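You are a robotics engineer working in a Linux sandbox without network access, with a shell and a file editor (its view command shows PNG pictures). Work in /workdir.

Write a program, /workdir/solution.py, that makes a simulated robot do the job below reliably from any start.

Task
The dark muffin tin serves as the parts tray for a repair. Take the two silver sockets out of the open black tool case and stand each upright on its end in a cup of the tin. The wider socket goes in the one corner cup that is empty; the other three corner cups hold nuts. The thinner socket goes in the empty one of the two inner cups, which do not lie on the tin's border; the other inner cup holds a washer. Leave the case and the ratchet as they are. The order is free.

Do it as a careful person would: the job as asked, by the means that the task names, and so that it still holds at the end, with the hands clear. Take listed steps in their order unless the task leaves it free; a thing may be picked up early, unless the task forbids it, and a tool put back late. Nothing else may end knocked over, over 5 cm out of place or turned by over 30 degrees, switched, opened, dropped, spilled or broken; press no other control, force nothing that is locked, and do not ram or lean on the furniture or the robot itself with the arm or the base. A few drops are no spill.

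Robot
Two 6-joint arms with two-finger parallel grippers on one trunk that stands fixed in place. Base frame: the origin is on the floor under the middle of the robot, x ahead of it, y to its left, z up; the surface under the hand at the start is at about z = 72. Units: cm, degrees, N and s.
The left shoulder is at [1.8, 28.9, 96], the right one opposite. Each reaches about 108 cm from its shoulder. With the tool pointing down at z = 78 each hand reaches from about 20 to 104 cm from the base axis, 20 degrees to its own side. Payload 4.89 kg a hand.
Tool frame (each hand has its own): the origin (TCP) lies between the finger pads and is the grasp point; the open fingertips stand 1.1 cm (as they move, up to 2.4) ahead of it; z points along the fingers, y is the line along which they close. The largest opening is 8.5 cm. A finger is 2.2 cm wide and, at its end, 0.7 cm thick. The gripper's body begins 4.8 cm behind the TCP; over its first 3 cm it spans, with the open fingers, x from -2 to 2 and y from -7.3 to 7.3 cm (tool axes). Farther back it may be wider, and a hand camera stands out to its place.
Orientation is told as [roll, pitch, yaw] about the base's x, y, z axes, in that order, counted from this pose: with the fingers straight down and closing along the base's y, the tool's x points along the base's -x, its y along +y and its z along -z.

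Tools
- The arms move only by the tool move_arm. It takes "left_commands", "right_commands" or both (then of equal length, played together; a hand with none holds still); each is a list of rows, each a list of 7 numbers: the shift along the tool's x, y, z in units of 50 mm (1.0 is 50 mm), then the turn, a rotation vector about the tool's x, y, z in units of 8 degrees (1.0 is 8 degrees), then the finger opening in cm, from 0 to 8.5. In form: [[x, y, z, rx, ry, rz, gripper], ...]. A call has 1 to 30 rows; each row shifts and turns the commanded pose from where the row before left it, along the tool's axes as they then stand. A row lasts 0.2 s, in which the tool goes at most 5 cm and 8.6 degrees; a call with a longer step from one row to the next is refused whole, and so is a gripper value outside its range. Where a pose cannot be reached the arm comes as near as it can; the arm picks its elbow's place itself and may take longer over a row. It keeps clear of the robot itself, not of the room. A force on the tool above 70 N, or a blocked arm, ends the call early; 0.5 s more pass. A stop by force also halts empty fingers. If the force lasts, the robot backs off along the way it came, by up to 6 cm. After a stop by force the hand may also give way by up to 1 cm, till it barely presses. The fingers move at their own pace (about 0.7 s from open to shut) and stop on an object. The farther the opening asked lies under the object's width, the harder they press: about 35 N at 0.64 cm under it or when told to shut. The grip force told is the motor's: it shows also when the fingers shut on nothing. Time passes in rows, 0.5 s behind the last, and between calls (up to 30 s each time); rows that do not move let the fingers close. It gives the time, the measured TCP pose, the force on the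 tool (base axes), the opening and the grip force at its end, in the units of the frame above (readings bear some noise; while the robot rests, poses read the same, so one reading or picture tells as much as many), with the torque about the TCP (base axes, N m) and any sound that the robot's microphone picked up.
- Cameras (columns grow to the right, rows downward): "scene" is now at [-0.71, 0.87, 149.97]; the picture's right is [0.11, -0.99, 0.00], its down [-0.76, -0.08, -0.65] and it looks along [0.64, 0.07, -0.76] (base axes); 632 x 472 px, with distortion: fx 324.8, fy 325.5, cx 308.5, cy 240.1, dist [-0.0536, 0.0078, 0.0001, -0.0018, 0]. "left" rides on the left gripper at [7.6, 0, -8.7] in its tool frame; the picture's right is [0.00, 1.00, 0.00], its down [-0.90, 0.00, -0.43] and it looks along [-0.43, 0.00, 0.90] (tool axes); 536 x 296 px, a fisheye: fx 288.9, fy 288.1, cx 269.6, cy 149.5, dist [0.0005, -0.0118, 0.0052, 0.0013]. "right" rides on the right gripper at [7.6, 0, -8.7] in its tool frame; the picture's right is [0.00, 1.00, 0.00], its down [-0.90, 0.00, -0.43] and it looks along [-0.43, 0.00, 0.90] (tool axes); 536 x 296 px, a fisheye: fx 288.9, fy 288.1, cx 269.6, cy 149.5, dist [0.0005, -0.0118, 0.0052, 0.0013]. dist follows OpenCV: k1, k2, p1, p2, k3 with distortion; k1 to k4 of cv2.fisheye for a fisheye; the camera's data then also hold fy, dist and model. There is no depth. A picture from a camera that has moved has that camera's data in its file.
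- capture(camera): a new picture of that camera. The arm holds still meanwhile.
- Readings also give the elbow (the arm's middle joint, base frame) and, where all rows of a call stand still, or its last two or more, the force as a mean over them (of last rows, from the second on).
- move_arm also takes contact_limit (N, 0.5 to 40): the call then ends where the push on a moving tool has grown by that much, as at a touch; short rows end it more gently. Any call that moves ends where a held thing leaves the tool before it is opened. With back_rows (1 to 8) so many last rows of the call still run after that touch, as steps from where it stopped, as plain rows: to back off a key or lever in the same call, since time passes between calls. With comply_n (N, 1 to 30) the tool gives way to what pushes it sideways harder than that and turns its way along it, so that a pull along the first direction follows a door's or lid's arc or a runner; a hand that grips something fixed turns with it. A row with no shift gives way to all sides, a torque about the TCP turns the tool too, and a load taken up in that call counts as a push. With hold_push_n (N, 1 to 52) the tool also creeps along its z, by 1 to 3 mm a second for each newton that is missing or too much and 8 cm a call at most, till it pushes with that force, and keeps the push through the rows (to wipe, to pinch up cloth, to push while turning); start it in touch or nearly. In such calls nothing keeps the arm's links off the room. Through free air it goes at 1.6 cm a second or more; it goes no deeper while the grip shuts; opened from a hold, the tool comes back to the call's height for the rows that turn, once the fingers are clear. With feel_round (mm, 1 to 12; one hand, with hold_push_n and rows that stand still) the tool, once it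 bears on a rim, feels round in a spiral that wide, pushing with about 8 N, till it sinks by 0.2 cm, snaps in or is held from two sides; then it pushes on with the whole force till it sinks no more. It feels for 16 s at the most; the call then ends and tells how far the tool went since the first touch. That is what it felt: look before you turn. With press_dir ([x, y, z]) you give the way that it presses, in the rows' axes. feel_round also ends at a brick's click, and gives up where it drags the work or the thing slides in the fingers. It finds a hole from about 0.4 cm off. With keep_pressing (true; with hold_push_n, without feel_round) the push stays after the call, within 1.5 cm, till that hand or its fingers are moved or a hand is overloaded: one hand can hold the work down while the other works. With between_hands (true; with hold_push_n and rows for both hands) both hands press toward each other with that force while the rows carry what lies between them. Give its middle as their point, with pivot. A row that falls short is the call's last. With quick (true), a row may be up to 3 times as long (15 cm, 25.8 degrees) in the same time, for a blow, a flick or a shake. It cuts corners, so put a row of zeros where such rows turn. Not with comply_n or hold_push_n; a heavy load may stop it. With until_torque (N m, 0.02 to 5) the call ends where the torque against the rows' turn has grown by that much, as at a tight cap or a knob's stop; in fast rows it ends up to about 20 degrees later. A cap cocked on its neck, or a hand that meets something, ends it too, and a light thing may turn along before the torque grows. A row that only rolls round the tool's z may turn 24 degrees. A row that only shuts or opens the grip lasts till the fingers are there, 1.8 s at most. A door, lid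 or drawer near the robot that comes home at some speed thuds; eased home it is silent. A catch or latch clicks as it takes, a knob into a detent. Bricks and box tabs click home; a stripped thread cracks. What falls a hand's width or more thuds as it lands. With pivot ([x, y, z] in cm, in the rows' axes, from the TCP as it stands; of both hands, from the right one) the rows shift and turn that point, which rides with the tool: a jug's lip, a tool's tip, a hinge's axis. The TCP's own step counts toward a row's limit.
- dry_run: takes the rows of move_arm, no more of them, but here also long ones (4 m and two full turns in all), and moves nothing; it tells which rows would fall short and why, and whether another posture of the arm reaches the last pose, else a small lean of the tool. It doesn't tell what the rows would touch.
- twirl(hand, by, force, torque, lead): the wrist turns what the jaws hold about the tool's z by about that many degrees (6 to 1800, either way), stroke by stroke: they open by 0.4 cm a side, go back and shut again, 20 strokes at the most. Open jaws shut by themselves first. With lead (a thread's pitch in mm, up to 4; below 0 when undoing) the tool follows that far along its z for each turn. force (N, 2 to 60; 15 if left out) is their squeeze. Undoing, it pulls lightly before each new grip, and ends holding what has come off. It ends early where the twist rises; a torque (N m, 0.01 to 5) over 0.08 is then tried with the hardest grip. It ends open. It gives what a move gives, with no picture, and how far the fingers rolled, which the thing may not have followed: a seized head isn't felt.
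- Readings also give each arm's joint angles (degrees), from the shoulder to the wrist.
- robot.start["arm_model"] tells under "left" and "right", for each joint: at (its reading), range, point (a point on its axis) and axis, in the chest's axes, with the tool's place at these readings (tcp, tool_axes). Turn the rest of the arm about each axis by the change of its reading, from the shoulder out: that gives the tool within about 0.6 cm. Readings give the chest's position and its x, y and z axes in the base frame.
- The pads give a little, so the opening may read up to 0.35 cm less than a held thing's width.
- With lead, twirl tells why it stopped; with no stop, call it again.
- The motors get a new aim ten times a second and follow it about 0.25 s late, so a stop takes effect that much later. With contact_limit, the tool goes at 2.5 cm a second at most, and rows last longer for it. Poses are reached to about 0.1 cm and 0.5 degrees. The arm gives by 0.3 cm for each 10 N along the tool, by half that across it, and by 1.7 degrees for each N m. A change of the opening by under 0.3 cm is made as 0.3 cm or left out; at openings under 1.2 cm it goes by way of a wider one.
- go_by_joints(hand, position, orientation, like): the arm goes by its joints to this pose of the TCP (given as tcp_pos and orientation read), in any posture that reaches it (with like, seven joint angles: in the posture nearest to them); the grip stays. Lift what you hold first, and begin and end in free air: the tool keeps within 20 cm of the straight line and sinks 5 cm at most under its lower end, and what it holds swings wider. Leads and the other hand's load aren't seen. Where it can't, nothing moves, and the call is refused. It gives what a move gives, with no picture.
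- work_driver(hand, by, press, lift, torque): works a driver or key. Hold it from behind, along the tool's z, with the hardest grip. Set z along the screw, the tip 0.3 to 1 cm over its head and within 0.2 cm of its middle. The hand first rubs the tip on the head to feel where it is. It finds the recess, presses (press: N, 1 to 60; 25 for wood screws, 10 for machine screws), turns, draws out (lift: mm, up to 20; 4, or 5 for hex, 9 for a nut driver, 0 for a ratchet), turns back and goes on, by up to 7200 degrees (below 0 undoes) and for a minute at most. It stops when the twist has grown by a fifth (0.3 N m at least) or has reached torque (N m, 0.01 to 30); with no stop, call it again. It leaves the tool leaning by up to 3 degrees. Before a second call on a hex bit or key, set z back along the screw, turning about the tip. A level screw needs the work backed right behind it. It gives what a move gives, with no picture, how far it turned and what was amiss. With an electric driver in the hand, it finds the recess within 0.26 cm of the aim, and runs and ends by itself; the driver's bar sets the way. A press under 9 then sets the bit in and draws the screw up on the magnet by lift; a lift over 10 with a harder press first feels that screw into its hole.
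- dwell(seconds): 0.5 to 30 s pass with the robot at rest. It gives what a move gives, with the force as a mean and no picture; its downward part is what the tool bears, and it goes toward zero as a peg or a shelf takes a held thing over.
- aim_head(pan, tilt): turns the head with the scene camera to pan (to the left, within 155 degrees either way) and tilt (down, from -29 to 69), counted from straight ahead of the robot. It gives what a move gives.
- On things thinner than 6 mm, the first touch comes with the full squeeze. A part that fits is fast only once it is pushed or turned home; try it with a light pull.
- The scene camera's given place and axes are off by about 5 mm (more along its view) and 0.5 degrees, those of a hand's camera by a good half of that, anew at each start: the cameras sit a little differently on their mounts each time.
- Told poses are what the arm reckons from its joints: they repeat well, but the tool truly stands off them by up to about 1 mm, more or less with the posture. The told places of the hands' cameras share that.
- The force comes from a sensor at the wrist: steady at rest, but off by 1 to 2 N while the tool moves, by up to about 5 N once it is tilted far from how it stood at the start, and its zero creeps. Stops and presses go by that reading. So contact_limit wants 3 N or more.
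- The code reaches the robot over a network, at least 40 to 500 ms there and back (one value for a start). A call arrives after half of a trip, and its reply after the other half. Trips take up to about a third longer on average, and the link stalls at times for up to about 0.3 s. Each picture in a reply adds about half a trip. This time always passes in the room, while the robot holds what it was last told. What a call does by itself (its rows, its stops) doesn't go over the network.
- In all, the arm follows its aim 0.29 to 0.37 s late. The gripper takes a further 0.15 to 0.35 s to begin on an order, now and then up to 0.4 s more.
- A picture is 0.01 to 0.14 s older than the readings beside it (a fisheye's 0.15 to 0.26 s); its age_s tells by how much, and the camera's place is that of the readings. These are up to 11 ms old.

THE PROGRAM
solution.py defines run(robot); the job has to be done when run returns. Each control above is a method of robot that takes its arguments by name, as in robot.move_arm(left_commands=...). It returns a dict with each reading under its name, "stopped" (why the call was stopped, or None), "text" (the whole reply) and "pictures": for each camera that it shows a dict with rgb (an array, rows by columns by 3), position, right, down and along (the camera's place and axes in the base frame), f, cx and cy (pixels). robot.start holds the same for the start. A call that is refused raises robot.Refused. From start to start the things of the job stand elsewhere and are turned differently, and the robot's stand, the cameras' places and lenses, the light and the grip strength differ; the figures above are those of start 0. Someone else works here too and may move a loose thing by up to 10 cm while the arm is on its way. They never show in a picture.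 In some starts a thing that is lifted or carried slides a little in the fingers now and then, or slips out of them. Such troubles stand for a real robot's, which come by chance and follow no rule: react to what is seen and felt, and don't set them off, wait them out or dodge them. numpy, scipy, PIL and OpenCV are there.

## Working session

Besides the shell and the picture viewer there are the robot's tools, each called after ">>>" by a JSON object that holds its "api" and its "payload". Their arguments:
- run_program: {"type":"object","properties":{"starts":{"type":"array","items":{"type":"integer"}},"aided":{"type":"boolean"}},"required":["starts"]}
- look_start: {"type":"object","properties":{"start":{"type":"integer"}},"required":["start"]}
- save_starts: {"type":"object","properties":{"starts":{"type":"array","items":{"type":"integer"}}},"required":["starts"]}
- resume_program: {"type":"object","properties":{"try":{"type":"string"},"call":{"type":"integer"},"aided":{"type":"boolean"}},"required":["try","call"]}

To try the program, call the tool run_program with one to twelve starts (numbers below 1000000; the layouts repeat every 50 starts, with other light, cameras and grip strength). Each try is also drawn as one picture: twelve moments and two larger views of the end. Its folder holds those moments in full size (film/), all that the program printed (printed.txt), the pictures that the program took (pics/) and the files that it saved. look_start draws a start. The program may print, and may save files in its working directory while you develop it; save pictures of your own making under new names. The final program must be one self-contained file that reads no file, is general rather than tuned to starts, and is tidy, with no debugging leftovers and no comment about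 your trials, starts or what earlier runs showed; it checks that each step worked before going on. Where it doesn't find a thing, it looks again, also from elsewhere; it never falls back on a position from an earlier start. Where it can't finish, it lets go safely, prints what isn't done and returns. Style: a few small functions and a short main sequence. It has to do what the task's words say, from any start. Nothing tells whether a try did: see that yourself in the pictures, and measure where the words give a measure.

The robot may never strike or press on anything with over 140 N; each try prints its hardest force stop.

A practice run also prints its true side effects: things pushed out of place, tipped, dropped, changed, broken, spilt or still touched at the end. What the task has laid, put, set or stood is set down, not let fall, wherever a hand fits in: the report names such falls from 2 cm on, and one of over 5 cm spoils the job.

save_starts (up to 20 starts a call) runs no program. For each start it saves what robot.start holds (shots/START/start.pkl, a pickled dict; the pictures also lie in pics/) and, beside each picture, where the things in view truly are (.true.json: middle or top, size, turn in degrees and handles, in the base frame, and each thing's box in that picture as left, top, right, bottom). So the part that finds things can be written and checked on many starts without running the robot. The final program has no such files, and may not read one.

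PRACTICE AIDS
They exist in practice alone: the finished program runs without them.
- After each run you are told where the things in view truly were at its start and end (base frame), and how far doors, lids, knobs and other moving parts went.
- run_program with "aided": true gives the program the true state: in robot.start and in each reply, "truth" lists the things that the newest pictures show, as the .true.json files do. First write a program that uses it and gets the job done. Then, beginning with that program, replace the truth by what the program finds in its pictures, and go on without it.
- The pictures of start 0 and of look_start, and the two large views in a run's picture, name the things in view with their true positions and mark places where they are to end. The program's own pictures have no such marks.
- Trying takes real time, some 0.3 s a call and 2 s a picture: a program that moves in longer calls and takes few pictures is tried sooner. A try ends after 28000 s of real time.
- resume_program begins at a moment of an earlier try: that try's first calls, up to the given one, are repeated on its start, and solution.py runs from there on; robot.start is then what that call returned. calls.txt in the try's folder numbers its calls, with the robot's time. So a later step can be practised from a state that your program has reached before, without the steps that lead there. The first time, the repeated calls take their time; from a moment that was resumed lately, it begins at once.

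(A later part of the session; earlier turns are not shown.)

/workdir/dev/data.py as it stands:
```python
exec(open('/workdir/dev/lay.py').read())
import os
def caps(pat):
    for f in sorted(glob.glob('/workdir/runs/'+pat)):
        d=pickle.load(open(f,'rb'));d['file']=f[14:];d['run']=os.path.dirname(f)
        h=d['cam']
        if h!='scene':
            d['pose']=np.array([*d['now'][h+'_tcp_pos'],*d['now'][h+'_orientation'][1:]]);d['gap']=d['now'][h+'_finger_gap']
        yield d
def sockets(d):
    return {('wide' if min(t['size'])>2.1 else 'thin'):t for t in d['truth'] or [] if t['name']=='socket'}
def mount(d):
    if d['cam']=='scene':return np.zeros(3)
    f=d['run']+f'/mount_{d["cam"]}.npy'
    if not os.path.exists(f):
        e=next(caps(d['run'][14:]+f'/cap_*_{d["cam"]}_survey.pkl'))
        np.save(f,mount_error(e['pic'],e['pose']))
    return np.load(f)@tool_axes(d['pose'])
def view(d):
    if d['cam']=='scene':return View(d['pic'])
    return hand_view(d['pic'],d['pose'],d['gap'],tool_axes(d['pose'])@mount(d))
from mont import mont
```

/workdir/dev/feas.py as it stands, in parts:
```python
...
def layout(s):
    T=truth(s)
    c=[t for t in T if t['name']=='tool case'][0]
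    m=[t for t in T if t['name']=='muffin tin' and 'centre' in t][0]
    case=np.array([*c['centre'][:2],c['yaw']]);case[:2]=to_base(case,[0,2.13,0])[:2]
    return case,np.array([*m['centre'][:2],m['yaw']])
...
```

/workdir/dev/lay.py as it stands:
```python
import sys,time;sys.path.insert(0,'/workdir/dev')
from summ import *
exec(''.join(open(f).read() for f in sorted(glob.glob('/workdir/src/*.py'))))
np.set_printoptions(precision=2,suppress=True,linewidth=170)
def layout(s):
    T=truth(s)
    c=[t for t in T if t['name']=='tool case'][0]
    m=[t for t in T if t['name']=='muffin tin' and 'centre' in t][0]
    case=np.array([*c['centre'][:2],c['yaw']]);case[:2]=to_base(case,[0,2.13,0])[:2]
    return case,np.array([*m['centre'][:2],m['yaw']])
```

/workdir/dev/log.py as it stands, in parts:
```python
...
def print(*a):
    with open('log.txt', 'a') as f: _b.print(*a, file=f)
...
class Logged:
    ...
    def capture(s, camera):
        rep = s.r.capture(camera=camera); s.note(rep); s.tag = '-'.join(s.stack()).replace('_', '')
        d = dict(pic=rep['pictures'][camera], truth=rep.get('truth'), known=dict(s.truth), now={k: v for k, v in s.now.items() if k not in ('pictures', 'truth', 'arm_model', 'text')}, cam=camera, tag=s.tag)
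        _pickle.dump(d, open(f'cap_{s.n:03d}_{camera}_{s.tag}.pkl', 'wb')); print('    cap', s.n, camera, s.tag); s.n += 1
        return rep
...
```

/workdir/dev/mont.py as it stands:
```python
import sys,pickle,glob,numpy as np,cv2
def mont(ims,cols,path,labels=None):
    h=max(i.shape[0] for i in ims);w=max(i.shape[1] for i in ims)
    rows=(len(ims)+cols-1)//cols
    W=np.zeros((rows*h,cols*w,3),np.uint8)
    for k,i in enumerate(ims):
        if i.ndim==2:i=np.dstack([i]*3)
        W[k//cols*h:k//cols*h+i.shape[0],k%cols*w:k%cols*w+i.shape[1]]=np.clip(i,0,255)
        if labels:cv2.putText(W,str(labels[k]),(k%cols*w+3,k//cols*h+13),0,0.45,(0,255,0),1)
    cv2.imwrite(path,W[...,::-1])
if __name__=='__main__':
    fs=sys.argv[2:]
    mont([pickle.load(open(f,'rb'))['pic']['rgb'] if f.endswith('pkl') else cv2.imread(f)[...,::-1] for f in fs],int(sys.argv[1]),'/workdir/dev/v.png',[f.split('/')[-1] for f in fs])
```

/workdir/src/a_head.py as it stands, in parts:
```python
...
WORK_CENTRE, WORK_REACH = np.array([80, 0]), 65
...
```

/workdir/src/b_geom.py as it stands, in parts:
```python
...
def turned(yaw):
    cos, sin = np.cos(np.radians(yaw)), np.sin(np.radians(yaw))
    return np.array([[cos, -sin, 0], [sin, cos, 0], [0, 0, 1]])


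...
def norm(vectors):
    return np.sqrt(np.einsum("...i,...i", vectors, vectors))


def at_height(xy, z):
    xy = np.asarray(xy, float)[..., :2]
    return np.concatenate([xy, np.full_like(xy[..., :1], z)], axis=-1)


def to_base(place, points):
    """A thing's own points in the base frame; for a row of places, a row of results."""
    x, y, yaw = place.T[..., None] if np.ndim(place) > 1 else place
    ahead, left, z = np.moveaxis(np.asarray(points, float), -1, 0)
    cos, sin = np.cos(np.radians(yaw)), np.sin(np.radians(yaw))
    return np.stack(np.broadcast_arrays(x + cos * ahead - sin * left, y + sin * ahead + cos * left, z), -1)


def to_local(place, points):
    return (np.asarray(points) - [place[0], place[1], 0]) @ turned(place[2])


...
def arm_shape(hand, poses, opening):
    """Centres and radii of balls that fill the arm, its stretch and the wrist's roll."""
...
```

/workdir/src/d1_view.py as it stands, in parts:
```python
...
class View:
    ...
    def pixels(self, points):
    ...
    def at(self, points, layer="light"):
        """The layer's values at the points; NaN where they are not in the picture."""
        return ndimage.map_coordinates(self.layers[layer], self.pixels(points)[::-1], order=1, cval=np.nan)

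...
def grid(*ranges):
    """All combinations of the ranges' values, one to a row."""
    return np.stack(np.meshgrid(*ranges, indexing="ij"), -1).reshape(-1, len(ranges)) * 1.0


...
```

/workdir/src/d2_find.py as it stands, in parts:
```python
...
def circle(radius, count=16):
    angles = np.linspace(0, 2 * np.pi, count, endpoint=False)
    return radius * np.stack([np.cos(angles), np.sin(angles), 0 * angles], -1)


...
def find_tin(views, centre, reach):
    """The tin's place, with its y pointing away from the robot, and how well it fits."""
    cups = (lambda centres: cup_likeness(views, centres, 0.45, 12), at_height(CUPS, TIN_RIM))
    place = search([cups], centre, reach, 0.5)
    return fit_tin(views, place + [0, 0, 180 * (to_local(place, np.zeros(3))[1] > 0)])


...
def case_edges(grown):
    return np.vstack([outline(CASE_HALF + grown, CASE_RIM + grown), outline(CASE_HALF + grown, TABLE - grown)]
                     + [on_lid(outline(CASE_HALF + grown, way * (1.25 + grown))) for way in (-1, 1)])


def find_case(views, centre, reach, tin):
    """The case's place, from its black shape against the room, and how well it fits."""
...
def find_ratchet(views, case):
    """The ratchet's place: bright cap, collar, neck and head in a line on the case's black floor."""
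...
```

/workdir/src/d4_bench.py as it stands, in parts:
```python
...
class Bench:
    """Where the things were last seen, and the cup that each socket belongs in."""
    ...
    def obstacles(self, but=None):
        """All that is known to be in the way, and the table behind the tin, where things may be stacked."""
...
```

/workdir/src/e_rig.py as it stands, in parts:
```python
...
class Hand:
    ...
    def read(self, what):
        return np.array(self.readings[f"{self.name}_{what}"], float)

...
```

```bash
cd /workdir && for r in runs/011*; do echo $r; grep -h "DROP\|left the tool" $r/log.txt | cut -c1-120; done
```

```text
runs/011_start22
DROP missed
DROP lift wide -5.0 True [-0.03  0.08  0.  ] 0
DROP lift wide -5.0 True [-0.04  0.04 -0.05] 0
    85.0 ['rise'] l 9 [76.67, 5.59, 81.06] [0.1, -5.1, -14.8] F [-0.3, 0.0, -0.4] gap 1.8 0.0 ['stopped in row 7 (left h
DROP lift wide -5.0 False [ 0.27 -1.7  -6.53] 0
    106.6 ['rise'] r 9 [77.03, 3.85, 81.07] [-0.1, -5.1, -15.1] F [-0.3, -0.1, 0.3] gap 1.8 0.0 ['stopped in row 7 (righ
DROP lift wide -5.0 False [ 3.04 -0.08 -6.56] 90
DROP lift thin -5.0 True [-0.02 -0.01 -0.02] 0
DROP lift thin -5.0 True [-0.01  0.04 -0.05] 0
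DROP lift thin -5.0 True [-0.09 -0.01  0.04] 0
DROP lift thin -5.0 True [0.06 0.   0.  ] 0
runs/011_start3
DROP lift wide -15.0 True [ 0.1  -0.08 -0.02] 1
DROP lift wide -15.0 True [0.   0.06 0.03] 1
    63.3 ['rise'] l 9 [89.09, -4.71, 80.77] [-0.1, -15.3, -54.9] F [-0.6, -0.9, -0.2] gap 1.85 0.1 ['stopped in row 6 (l
DROP lift wide -15.0 False [ 2.64  1.02 -6.51] 0
    83.7 ['rise'] r 9 [91.7, -3.85, 82.1] [-0.1, -15.3, -19.7] F [-0.3, -0.1, -2.1] gap 1.45 0.0 ['stopped in row 9 (rig
DROP lift wide -15.0 False [-0.02  0.03 -6.46] 0
DROP lift wide -15.0 True [-0.01 -0.09 -1.8 ] 0
DROP lift wide -15.0 True [-0.01  0.   -0.06] 0
    128.7 ['rise'] r 9 [91.85, -3.92, 82.09] [-0.1, -14.9, -20.2] F [-1.0, 0.1, -1.3] gap 1.85 0.0 ['stopped in row 9 (r
DROP lift wide -15.0 False [-5.31 -0.81 -6.53] 90
DROP lift thin -5.0 True [-0.03 -0.05 -0.01] 1
    165.4 ['rise'] l 9 [89.6, 14.27, 82.04] [0.2, -5.1, -0.1] F [-0.1, 0.2, -0.5] gap 0.85 0.1 ['stopped in row 9 (left 
DROP lift thin -5.0 False [ 0.    0.04 -6.59] 0
runs/011_start7
    25.8 ['rise'] l 9 [76.21, 2.57, 79.78] [-0.2, -15.1, -95.0] F [0.3, 0.7, -1.4] gap 1.48 0.1 ['stopped in row 5 (left
DROP lift wide -15.0 False [ 0.02  0.02 -6.46] 0
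DROP lift wide -15.0 True [-0.05 -0.01 -0.04] 1
DROP lift wide -15.0 True [ 0.02 -0.03 -0.03] 0
DROP lift wide -15.0 True [-0.07 -0.03 -0.04] 1
    96.3 ['rise'] l 9 [76.2, 2.47, 79.87] [-0.3, -15.0, -94.6] F [0.5, 0.3, -0.7] gap 1.8 0.0 ['stopped in row 5 (left h
DROP lift wide -15.0 False [ 0.05 -0.26 -6.44] 0
DROP lift wide -15.0 True [0.03 0.   0.02] 0
DROP lift wide -15.0 True [ 0.06 -0.03  0.  ] 0
DROP lift wide -15.0 True [ 0.   -0.01 -0.03] 1
DROP lift wide -15.0 True [0.01 0.01 0.01] 0
```

```bash
cd /workdir && cat > dev/t6.py <<'E'
exec(open('dev/data.py').read())
ims=[];L=[];seen={}
for d in caps(sys.argv[1]):
    if d['cam']=='scene':continue
    T={n:t for n,t in sockets(d).items() if 60<t['tilt']<120 and t['centre'][2]<77}
    if not T:continue
    v=view(d)
    for n,t in T.items():
        c=np.array(t['centre']);s=v.position-c;ax=turned(t['yaw']+90)[:,0];ang=np.degrees(np.arcsin(s@ax/norm(s)))
        k=(d['run'],n,round(c[0]),round(ang/8))
        if norm(s)>30 or abs(ang)<14 or np.isnan(v.at(c[None])[0]) or k in seen:continue
        seen[k]=1
        from rect import top
        p=dict(d['pic']);p['position']=v.position
        g=np.arange(-2.8,2.8,.035);P=to_base(np.array([*c[:2],t['yaw']+90+180*(ang<0)]),grid(g,g,c[2]));u,w=v.pixels(P)
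        im=cv2.remap(p['rgb'],np.float32(u).reshape(len(g),-1),np.float32(w).reshape(len(g),-1),cv2.INTER_CUBIC)
        ims.append((255*(im/255)**.6).astype(np.uint8));L.append('%s %s %.0f'%(d['file'][9:11],d['file'].split('_')[2],ang))
print(len(ims));mont(ims[:45],9,'dev/v.png',L)
E
python dev/t6.py '0[01][0-7]*/cap*'
```

```text
Traceback (most recent call last):
  File "/workdir/dev/t6.py", line 7, in <module>
    v=view(d)
  File "<string>", line 21, in view
  File "<string>", line 16, in mount
StopIteration
```

View /workdir/dev/v.png

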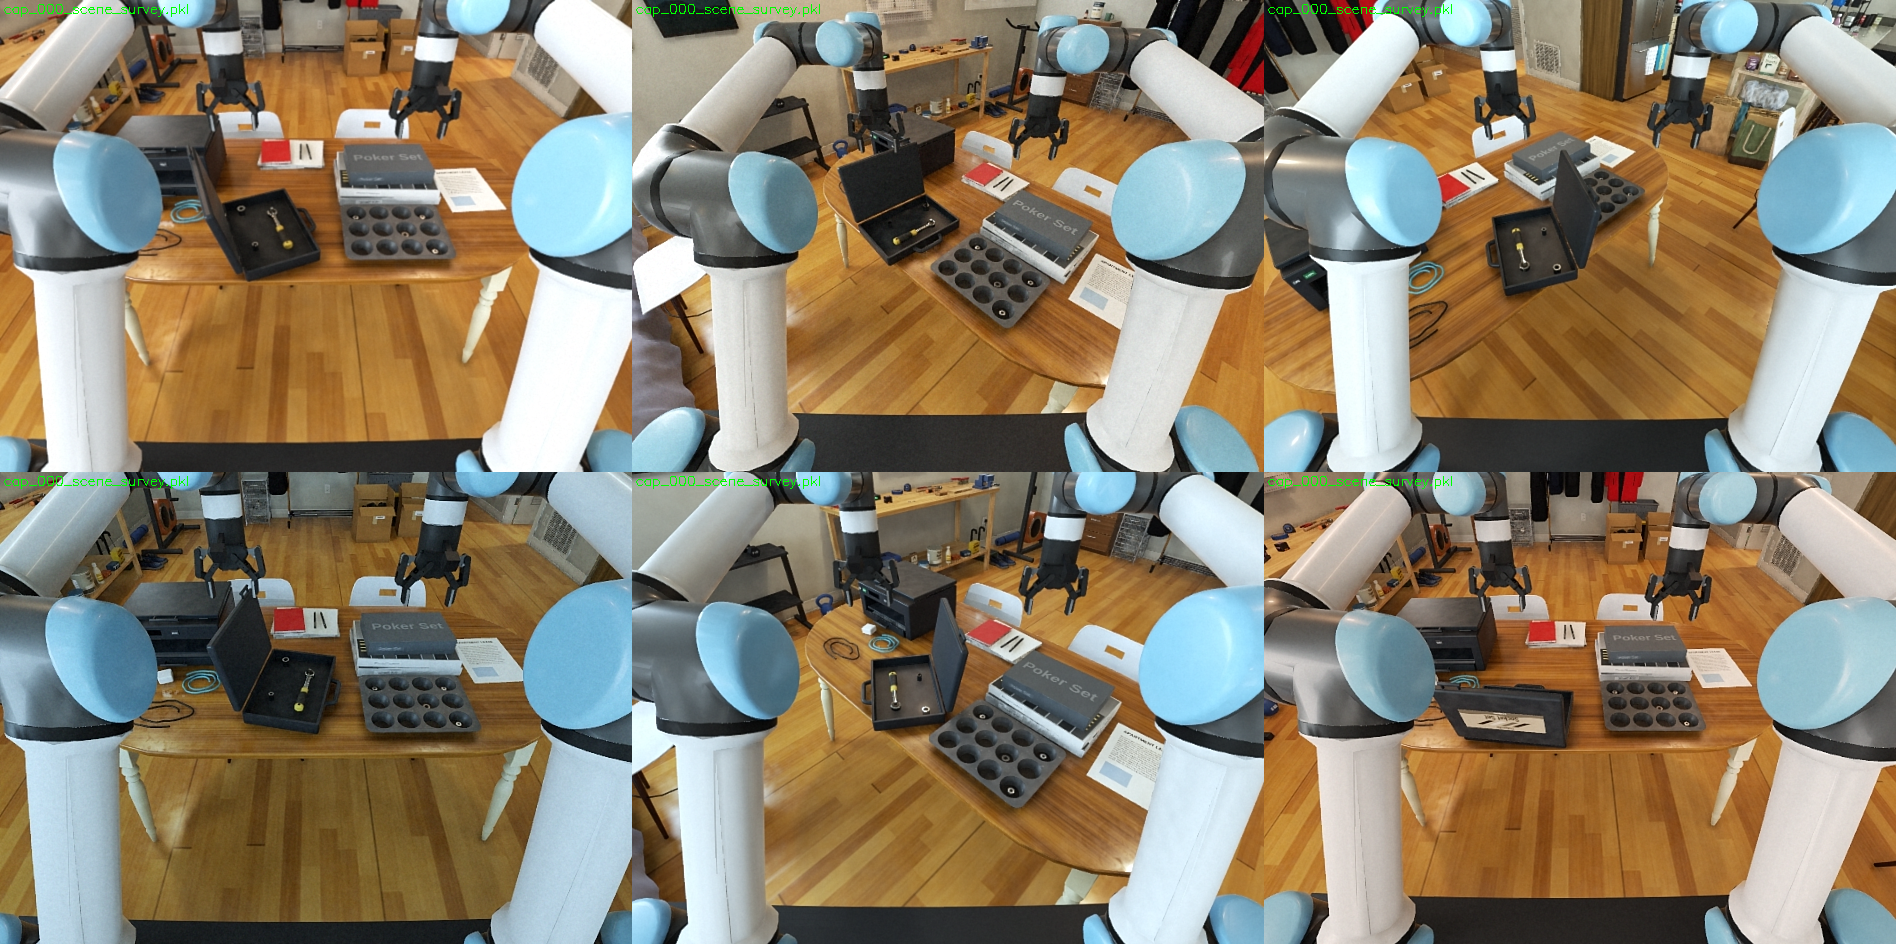

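```bash
cd /workdir && python dev/t6.py '0[01][0157]*/cap*'
```

```text
27
```

View /workdir/dev/v.png

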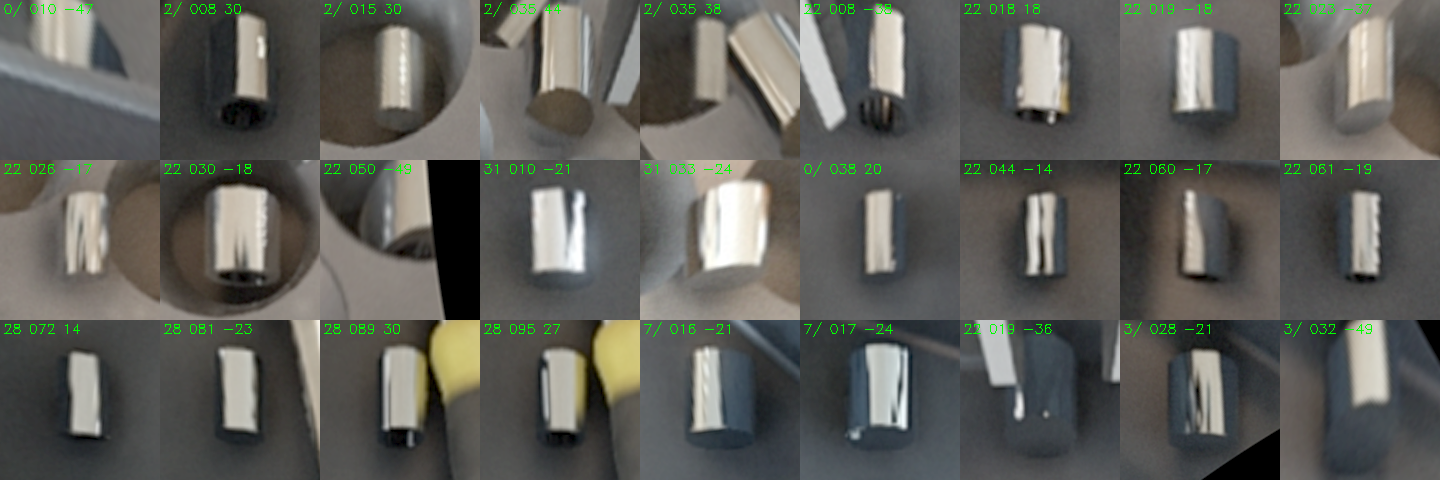

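```bash
cd /workdir && cat >> dev/data.py <<'E'
def world(d):
    T=d['known'];c=T['tool case'];case=np.array([*c['centre'][:2],c['yaw']]);case[:2]=to_base(case,[0,2.13,0])[:2]
    return case,np.array([*T['muffin tin']['centre'][:2],T['muffin tin']['yaw']]),np.array([*T['ratchet']['centre'][:2],T['ratchet']['yaw']])
def perr(a,b,m=360): return np.array([*to_local(b,[a[0],a[1],0])[:2],(a[2]-b[2]+m/2)%m-m/2])
def surveys(pat):
    for r in sorted(glob.glob('/workdir/runs/'+pat)):
        D=list(caps(r[14:]+'/cap*survey*'))
        for i,d in enumerate(D):
            if d['cam']=='scene' and len(D)>i+4 and 'lookdown' in D[i+4]['tag']:yield D[i:i+5]
E
cat > dev/t7.py <<'E'
exec(open('dev/data.py').read())
R=[];ims=[];L=[]
for D in surveys(sys.argv[1]):
    V=[view(d) for d in D];case,tin,rat=world(D[4])
    t0,q0=find_tin(V[:3],WORK_CENTRE,WORK_REACH);c0,qc0=find_case(V[:3],WORK_CENTRE,WORK_REACH,t0)
    t,q=find_tin(V[4:],t0,40);c,qc=find_case([V[0],V[3],V[4]],WORK_CENTRE,WORK_REACH,t);r,qr=find_ratchet([V[3]],c)
    R.append([*perr(t0,tin,180),q0,*perr(c0,case),qc0,*perr(t,tin,180),q,*perr(c,case),qc,*perr(r,rat),qr])
    if np.abs(R[-1]).max()>2.5:print(D[0]['file'][:20],np.array(R[-1]).round(1))
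    if np.abs(perr(c,case)).max()>.9 and D[0]['file'][:12] not in [l[:12] for l in L]:
      for k in (0,3):
        im=(255*(V[k].picture['rgb']/255)**.6).astype(np.uint8).copy()
        for pl,col in((c,(255,0,0)),(case,(0,255,0))):
            for u,w in zip(*V[k].pixels(to_base(pl,case_edges(0)))):cv2.circle(im,(int(round(u)),int(round(w))),0,col,-1)
        if k==0:
            u,w=V[0].pixels(at_height(case,83));im=cv2.resize(im[int(w)-74:int(w)+74,int(u)-134:int(u)+134],None,fx=2,fy=2)
        ims.append(im);L.append(D[0]['file'][:12]+str(perr(c,case).round(1)))
R=np.array(R);print(len(R));print(np.percentile(R,[0,10,50,90,100],axis=0).round(2));mont(ims[:12],4,'dev/v.png',L)
E
python dev/t7.py '0[01][09]*'
```

```text
009_start24/cap_017_ [  5.4  -4.  -88.7   0.4  -0.1   0.3  -0.3   0.3   0.   -0.3   0.2   0.8   0.2   0.    0.6   0.3  -0.2   0.    1.    1.5]
010_start0/cap_009_s [  0.3  -0.5  -0.3   0.7 -52.  -22.7 -37.2   0.1   0.1  -0.4  -0.3   0.7  -0.2   0.3  -0.1   0.3  -0.2  -0.4  -5.    1.3]
010_start10/cap_000_ [ 0.1 -0.  -0.4  0.8 44.2 19.6 72.2  0.1 -0.1 -0.1 -0.4  0.8 -0.1 -0.5 -0.2  0.1 17.   8.2 89.5  0.6]
010_start12/cap_015_ [-0.1  0.1  0.3  0.7 -0.2 -0.2 -0.7  0.3  0.2 -0.   0.1  0.7  0.  -0.1 -1.   0.4  0.2  0.5 -6.   1.4]
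010_start12/cap_069_ [ 0.   0.1  0.4  0.7 -0.1 -0.2 -1.   0.3  0.3  0.1  0.2  0.7 -0.   0.1 -1.6  0.4  0.1  0.7 -6.5  1.4]
010_start28/cap_009_ [ 0.9  0.5 -0.1  0.7 -4.8 -0.4 -1.7  0.2 -0.  -0.3 -0.1  0.8 -0.1  0.   0.3  0.3 -0.4 -0.   1.   1.6]
010_start28/cap_018_ [  0.9   0.6  -0.1   0.7  15.4  41.8 104.1   0.1  -0.   -0.3  -0.1   0.7  -0.1  -0.2  -0.3   0.3  -6.4  15.4 179.5   1.1]
010_start28/cap_027_ [  0.9   0.5  -0.    0.7  17.4  48.9 102.1   0.1  -0.   -0.2  -0.1   0.7   0.3  -0.5  -0.5   0.3   8.8  10.2  16.    1. ]
010_start28/cap_037_ [   0.9    0.5   -0.1    0.7   15.    42.7  100.7    0.1   -0.    -0.2   -0.1    0.8   -0.1   -0.4   -0.3    0.3   16.9   12.8 -103.     1.1]
010_start28/cap_047_ [  0.4  -0.2  -0.5   0.7  17.2  48.6 101.1   0.1  -0.1  -0.2  -0.2   0.8   0.5   0.   -0.8   0.2 -15.1  12.4  20.    0.6]
010_start28/cap_065_ [  0.8   0.5  -0.2   0.7  13.7  47.7 102.7   0.1  -0.1  -0.3  -0.2   0.7   0.3  -0.   -0.4   0.2  16.1  12.9 -81.    0.5]
010_start28/cap_074_ [  0.8   0.5  -0.2   0.7  18.5  43.1  75.1   0.1  -0.1  -0.3  -0.3   0.8   0.3  -0.3  -1.    0.3  16.1  13.7 178.5   1.1]
010_start28/cap_082_ [  0.8   0.5  -0.2   0.7  13.6  47.8 103.1   0.1  -0.1  -0.3  -0.2   0.7  -0.2   0.   -1.    0.3  16.7   7.1 115.5   0.5]
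010_start28/cap_090_ [   0.8    0.5   -0.2    0.7   13.3   49.7 -163.8    0.1   -0.1   -0.3   -0.2    0.8    0.7   -1.7    4.     0.2   16.2   12.4 -174.     1.1]
010_start28/cap_096_ [  0.8   0.5  -0.2   0.7  14.7  42.4 102.6   0.1  -0.1  -0.3  -0.3   0.8   0.4  -0.3  -0.3   0.2   1.4  15.4  -2.5   0.6]
010_start28/cap_102_ [  0.8   0.5  -0.2   0.7  14.7  42.3 102.6   0.1  -0.1  -0.2  -0.1   0.7   0.4   0.   -0.7   0.3  16.5  11.8 -82.5   0.5]
010_start5/cap_019_s [ 0.1  0.5  0.4  0.6 -0.9  0.1 -3.4  0.2 -0.  -0.3  0.   0.8 -0.1 -0.3 -0.8  0.4 -0.1  0.1 -1.5  1.7]
010_start9/cap_000_s [  0.5  -0.5   0.1   0.8  37.5 -33.    1.8   0.1  -0.3  -0.2   0.1   0.8   0.7  -0.    0.7   0.2  16.5  -4.9  79.5   0.5]
010_start9/cap_019_s [ -0.6  -0.3  -0.1   0.7  35.  -35.    5.2   0.1  -0.   -0.3  -0.1   0.8   0.4   0.3  -0.9   0.3  -0.9  -0.1   0.    1.7]
010_start9/cap_027_s [ -0.6  -0.3  -0.1   0.7  37.4 -33.    3.6   0.1   0.1  -0.3   0.1   0.8   0.4   0.2  -0.7   0.3  -0.8  -0.1  -0.5   1.7]
010_start9/cap_035_s [ -0.6  -0.3  -0.    0.7  37.5 -32.8   1.6   0.1   0.   -0.3   0.1   0.8   0.5   0.5   0.2   0.2  17.6   4.1  90.    0.7]
010_start9/cap_061_s [  -0.6   -0.3   -0.1    0.7   35.8  -32.3    3.2    0.1    0.1   -0.3    0.1    0.8   35.   -36.     6.7    0.1   22.6  -18.8 -126.5    0.9]
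65
[[  -1.07   -4.    -88.7     0.37  -51.98  -34.99 -163.83    0.05   -0.29   -0.45   -0.37    0.64   -1.1   -35.96   -1.63    0.12  -15.09  -18.83 -174.      0.54]
 [  -0.43   -0.5    -0.35    0.65   -0.91   -0.52   -0.96    0.08   -0.16   -0.34   -0.24    0.68   -0.13   -0.3    -0.86    0.23   -0.79   -0.22   -5.6     0.68]
 [   0.26   -0.09   -0.05    0.7     0.21    0.09    0.18    0.29   -0.03   -0.21    0.02    0.73   -0.03    0.     -0.17    0.35   -0.29    0.05    0.      1.66]
 [   0.82    0.5     0.29    0.75   18.05   42.56  100.94    0.37    0.2    -0.02    0.2     0.83    0.4     0.2     0.57    0.43   16.4    12.15   18.4     1.87]
 [   5.35    2.18    0.5     0.84   44.16   49.69  104.11    0.44    0.28    0.09    0.3     0.86   35.02    0.49    6.72    0.5    22.62   15.37  179.5     1.95]]
```

```bash
cd /workdir && cat > /tmp/a.py <<'E'
exec(open('dev/data.py').read())
ims=[];L=[]
for D in surveys('0[01][09]*'):
    if not any(k in D[0]['file'] for k in('start0/cap_009','start10/cap_000','start28/cap_000','start9/cap_000','start1/cap_009','start28/cap_018')):continue
    V=[view(d) for d in D];case,tin,rat=world(D[4])
    for k in range(4):
        im=V[k].picture['rgb'].copy();b=V[k].layers['black']>0;im[b]=im[b]*.7+np.array([0,0,70])
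        for u,w in zip(*V[k].pixels(to_base(case,case_edges(0)))):cv2.circle(im,(int(round(u)),int(round(w))),1,(0,255,0),-1)
        if k==0:
            u,w=V[0].pixels(at_height(case,83));im=im[int(w)-111:int(w)+111,int(u)-201:int(u)+201]
        ims.append(cv2.resize(im,(402,222),interpolation=cv2.INTER_AREA));L.append(D[k]['file'][4:26])
mont(ims,4,'dev/v.png',L)
E
python /tmp/a.py
```

```text
(no output)
```

View /workdir/dev/v.png

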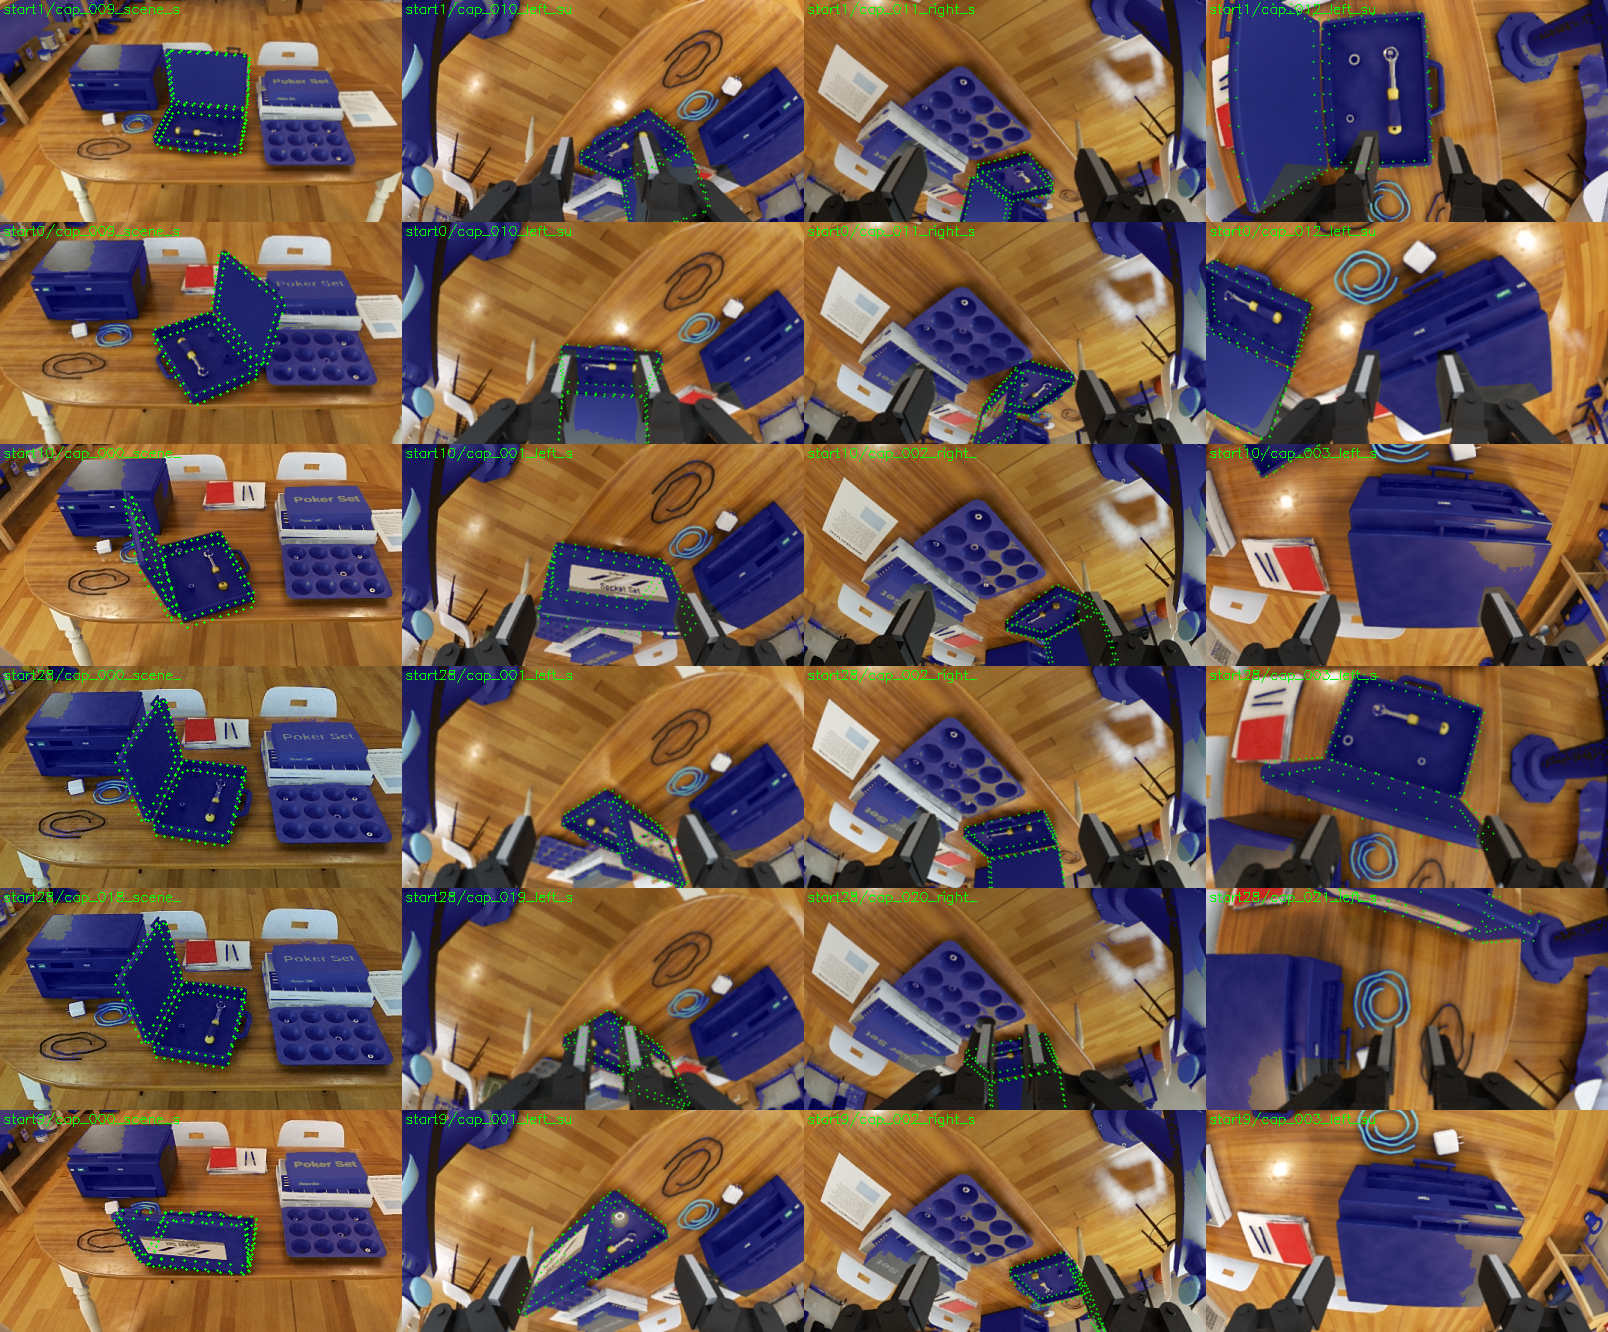

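```bash
cd /workdir && grep -h "^PLAN\|^CASE" runs/010_start28/log.txt | head -6 | sed -E 's/np.float(32|64)|array//g' | cut -c1-260; cat > /tmp/a.py <<'E'
exec(open('dev/data.py').read())
case,tin=layout(28);b=Bench();b.case=case;b.tin=tin;b.ratchet=np.array([*to_base(case,[0,-4,0])[:2],case[2]])
names='lid latch walls tin stack ratchet'.split()
for h,p in(('right',[100.7,7.91,77.06,55.9,-144.6]),('right',[100.37,7.88,80.03,54,-145.8]),('left',[100.94,7.19,75.39,55.2,-154.7]),('left',[101.12,7.46,75.52,49.8,-154.9])):
    c,r,st,ro=arm_shape(h,np.array([p]),3.9);print(h,st,ro,c[0,[2,16,21,25]])
    for n,o in zip(names,b.obstacles()):
        g=o(c[0])-r;k=g.argmin();k2=g[:32].argmin();print('  ',n,k,'%.2f'%g[k],k2,'%.2f'%g[k2],c[0,k2])
E
python /tmp/a.py; grep -n "leant" runs/010_start28/log.txt | cut -c100-330 | head -3; ls runs/010_start28/film
```

```text
CASE (([ 88.1 ,   5.41, -11.64]), (0.3578855)) 0.5s
CASE (([ 88.26,   5.72, -11.56]), (0.32221314)) 0.4s
PLAN Socket(name='wide', centre=([101.9 ,   8.88,  74.1 ]), axis=None) Transfer(cost=(48.99542667113944), hand='right', width=2.5, spot=([0.01, 0.  , 2.24]), pick=([ 100.39,    7.82,   75.38,   55.  , -145.  ]), put=([ 76.89,  10.83,  75.38,  55.  , -55.  ]))
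CASE (([ 83.04,   6.41, -14.36]), (0.14648801)) 0.3s
CASE (([ 88.04,   5.96, -11.72]), (0.34139407)) 0.4s
PLAN Socket(name='wide', centre=([102.71,   7.74,  74.1 ]), axis=None) Transfer(cost=(63.67515394827851), hand='left', width=2.5, spot=([0.01, 0.  , 2.24]), pick=([ 101.04,    6.96,   75.38,   55.  , -155.  ]), put=([  87.01,    9.87,   75.38,   55.  , -180.  
right [81.51] [169.56] [[ 46.39 -29.49  91.68]
 [ 83.02 -18.98  82.48]
 [ 78.82  -5.42  82.48]
 [ 84.92  -3.53  91.44]]
   lid 32 3.15 31 9.57 [93.82  3.02 82.78]
   latch 47 15.28 31 20.32 [93.82  3.02 82.78]
   walls 22 1.09 22 1.09 [78.27 -5.59 81.67]
   tin 16 1.58 16 1.58 [ 83.02 -18.98  82.48]
   stack 16 7.88 16 7.88 [ 83.02 -18.98  82.48]
   ratchet 31 2.69 31 2.69 [93.82  3.02 82.78]
right [80.82] [170.07] [[ 46.5  -29.14  96.87]
 [ 82.72 -18.49  86.29]
 [ 78.42  -4.95  86.29]
 [ 84.75  -2.94  95.05]]
   lid 32 3.73 31 9.97 [93.54  3.24 86.03]
   latch 47 13.29 31 18.10 [93.54  3.24 86.03]
   walls 35 2.66 22 4.82 [77.84 -5.14 85.49]
   tin 16 5.39 16 5.39 [ 82.72 -18.49  86.29]
   stack 16 8.37 16 8.37 [ 82.72 -18.49  86.29]
   ratchet 43 5.41 31 5.95 [93.54  3.24 86.03]
left [81.42] [149.48] [[45.61 27.09 92.12]
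 [81.36 14.48 82.13]
 [76.36  1.19 82.13]
 [83.64 -1.55 89.91]]
   lid 13 -1.14 13 -1.14 [73.11 17.39 84.43]
   latch 47 16.51 16 20.18 [81.36 14.48 82.13]
   walls 33 0.85 16 1.34 [81.36 14.48 82.13]
   tin 22 14.75 22 14.75 [75.7   1.44 81.42]
   stack 45 13.48 29 13.99 [88.62  1.36 84.86]
   ratchet 31 1.40 31 1.40 [93.37  3.61 81.21]
left [81.22] [147.3] [[45.97 27.65 94.5 ]
 [81.97 15.57 84.71]
 [77.17  2.21 84.71]
 [85.1  -0.64 91.78]]
   lid 13 -1.75 13 -1.75 [73.66 18.36 86.97]
   latch 47 15.59 16 17.81 [81.97 15.57 84.71]
   walls 33 0.77 16 3.10 [81.97 15.57 84.71]
   tin 22 16.70 22 16.70 [76.45  2.47 84.07]
   stack 45 13.91 29 14.34 [89.64  2.08 86.23]
   ratchet 45 2.23 31 2.35 [94.06  4.16 82.1 ]
, 1.5] gap 3.95 0.1 ['the right forearm leant on something, up to 59 N', 'hardest press of base, trunk or arm so far: 59 N']
 3.1] gap 2.17 17.1 ['the right forearm leant on something, up to 61 N', 'hardest press of base, trunk or arm so far: 61 N']
, 1.4] gap 0.68 0.1 ['the right forearm leant on something, up to 57 N', 'hardest press of base, trunk or arm so far: 61 N', 'stopped in row 6 (right hand): the held thing left the tool; the commanded pose is now the measured one']
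00_0s.png
01_34s.png
02_77s.png
03_156s.png
04_215s.png
05_294s.png
06_393s.png
07_555s.png
08_667s.png
09_776s.png
10_871s.png
11_936s.png
```

```bash
cd /workdir && sed -n 24,32p runs/010_start28/calls.txt | cut -c1-150; ls runs/010_start28/pics | sed -n 1,400p | grep png | sed -n 5,16p | tr '\n' ' '; grep -B6 -A3 -m1 "leant" runs/010_start28/log.txt | cut -c1-200; python dev/mont.py 2 runs/010_start28/film/02_77s.png runs/010_start28/film/03_156s.png
```

```text
24 77.8 s capture
25 79.7 s move_arm
26 83.4 s move_arm
27 85.0 s move_arm
28 86.6 s move_arm
29 88.2 s move_arm
30 94.9 s move_arm
31 96.2 s move_arm
32 96.3 s capture
009_left.png 010_right.png 013_left.png 017_right.png 023_left.png 026_left.png 029_left.png 035_right.png 045_scene.png 046_left.png 047_right.png 050_right.png     69.8 ['look_past', 'park', 'travel'] l 24 [48.2, 55.2, 113.88] [0.0, -20.2, -55.2] F [-0.5, 0.2, 0.3] gap 8.51 0.1 
    76.5 ['pick_up', 'look_past', 'travel'] r 30 [96.08, 5.75, 82.79] [-0.1, 41.5, -141.6] F [-0.9, -0.3, 1.2] gap 3.95 0.1 
    77.7 ['pick_up', 'look_past', 'travel'] r 2 [96.09, 5.74, 82.81] [0.1, 41.7, -141.5] F [-0.7, -0.4, 1.4] gap 3.95 0.0 
    cap 8 right move-pickup-lookpast
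CAND [Socket(name='wide', centre=array([101.97,   8.95,  74.1 ]), axis=None)] 0.3s
    79.7 ['move', 'pick_up', 'travel'] r 4 [100.47, 7.85, 81.86] [0.1, 55.0, -145.0] F [-0.7, -0.3, 1.8] gap 3.95 0.1 
    83.4 ['move', 'pick_up', 'take'] r 15 [100.7, 7.91, 77.06] [0.6, 55.9, -144.6] F [-0.8, -0.1, 1.5] gap 3.95 0.1 ['the right forearm leant on something, up to 59 N', 'hardest press of base, trunk o
      TRUTH wide [102.1, 9.1, 74.1] -12.0 tilt 0
    85.0 ['pick_up', 'take', 'grip'] r 1 [100.72, 7.96, 77.19] [0.7, 56.2, -144.5] F [-1.1, 0.1, 3.1] gap 2.17 17.1 ['the right forearm leant on something, up to 61 N', 'hardest press of base, trunk o
      TRUTH wide [102.3, 9.1, 74.1] -11.0 tilt 0
```

```bash
cd /workdir && cat > solution.py <<'E'
def run(robot):
    s=robot.start
    print({k:v for k,v in s.items() if k.startswith('right')})
    robot.capture(camera='scene');robot.capture(camera='left')
E
```

```text
(no output)
```

>>> {"api": "resume_program", "payload": {"try": "010_start28", "call": 26, "aided": true}}

```text
start 28: the program ran to its end; ended at 84 s after 2 calls; force stops 0; side effects: socket case is still touched; picture: runs/012_start28/film.png
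truly, at the start (base frame, cm): socket middle [101.9, 9.0, 74.1], turned -12.0 degrees; muffin tin top [71.7, -22.0, 72.4], turned -90.0 degrees; socket middle [83.4, 12.9, 74.1], turned -12.0 degrees; muffin tin top [80.0, -30.0, 72.4], turned -90.0 degrees; tool case middle [87.5, 3.7, 74.2], turned -12.0 degrees; ratchet middle [87.1, 1.9, 74.4], turned -12.0 degrees; tool case lid middle [91.1, 20.8, 88.3], turned to 100.0 degrees (shut 0.0, open 100.0); nut middle [71.7, -46.0, 72.8], turned -90.0 degrees; muffin tin middle [80.0, -34.0, 73.6], turned -90.0 degrees; washer middle [80.0, -38.0, 72.5], turned -90.0 degrees; printer cable middle [77.7, 49.3, 72.3]; charging cable middle [93.7, 38.7, 72.3]; nut middle [88.3, -46.0, 72.8], turned -90.0 degrees; nut middle [88.3, -22.0, 72.8], turned -90.0 degrees
truly, at the end (base frame, cm): socket middle [102.1, 9.1, 74.1], turned -12.0 degrees; muffin tin top [71.7, -22.0, 72.4], turned -90.0 degrees; socket middle [83.5, 13.0, 74.1], turned -12.0 degrees; tool case middle [87.6, 3.8, 74.2], turned -12.0 degrees; ratchet middle [87.2, 2.0, 74.4], turned -12.0 degrees; tool case lid middle [91.2, 20.9, 88.3], turned to 100.0 degrees (shut 0.0, open 100.0); notebook middle [131.0, 9.0, 74.5], turned -86.0 degrees; charging cable middle [93.7, 38.7, 72.3]; paper stack middle [132.0, 2.0, 73.5], turned -94.0 degrees; paper stack middle [132.0, 2.0, 72.5], turned -87.0 degrees; pen middle [131.8, -2.0, 74.5], turned -90.0 degrees; pen middle [131.8, -5.5, 74.5], turned -82.0 degrees; test page button middle [102.8, 47.0, 86.5], slid to -0.0 (shut 0.0, open 0.2); paper tray middle [112.3, 50.0, 73.4], slid to 0.0 (shut 0.0, open 22.5); photo frames box middle [110.0, -35.5, 77.1], turned -92.0 degrees; phone charger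 middle [95.0, 52.0, 73.4], turned -70.0 degrees
truly, parts that move: tool case lid turns from 0 (shut) to 100 (open) degrees: 100 at the start, 100 to 100 on the way, 100 at the end; paper tray slides from 0 (shut) to 225 (open) mm: 0 at the start, 0 to 0 on the way, 0 at the end; test page button slides from 0 (shut) to 2 (open) mm: -0 at the start, -0 to -0 on the way, -0 at the end
{'right_tcp_pos': [100.7, 7.92, 77.06], 'right_orientation': [0.6, 55.9, -144.6], 'right_force': [-0.8, -0.1, 1.5], 'right_mean force': [-0.61, -0.19, 1.6], 'right_ft_torque': [-0.11, 0.17, -0.01], 'right_finger_gap': 3.95, 'right_grip_force': 0.0, 'right_joint angles': [17.4, 97.5, 0.0, 4.6, 156.6, 75.7, 169.7], 'right_elbow': [46.01, -28.8, 90.51], "right joints allow a turn about the tool's z of": [0.0, -340.0]}
```

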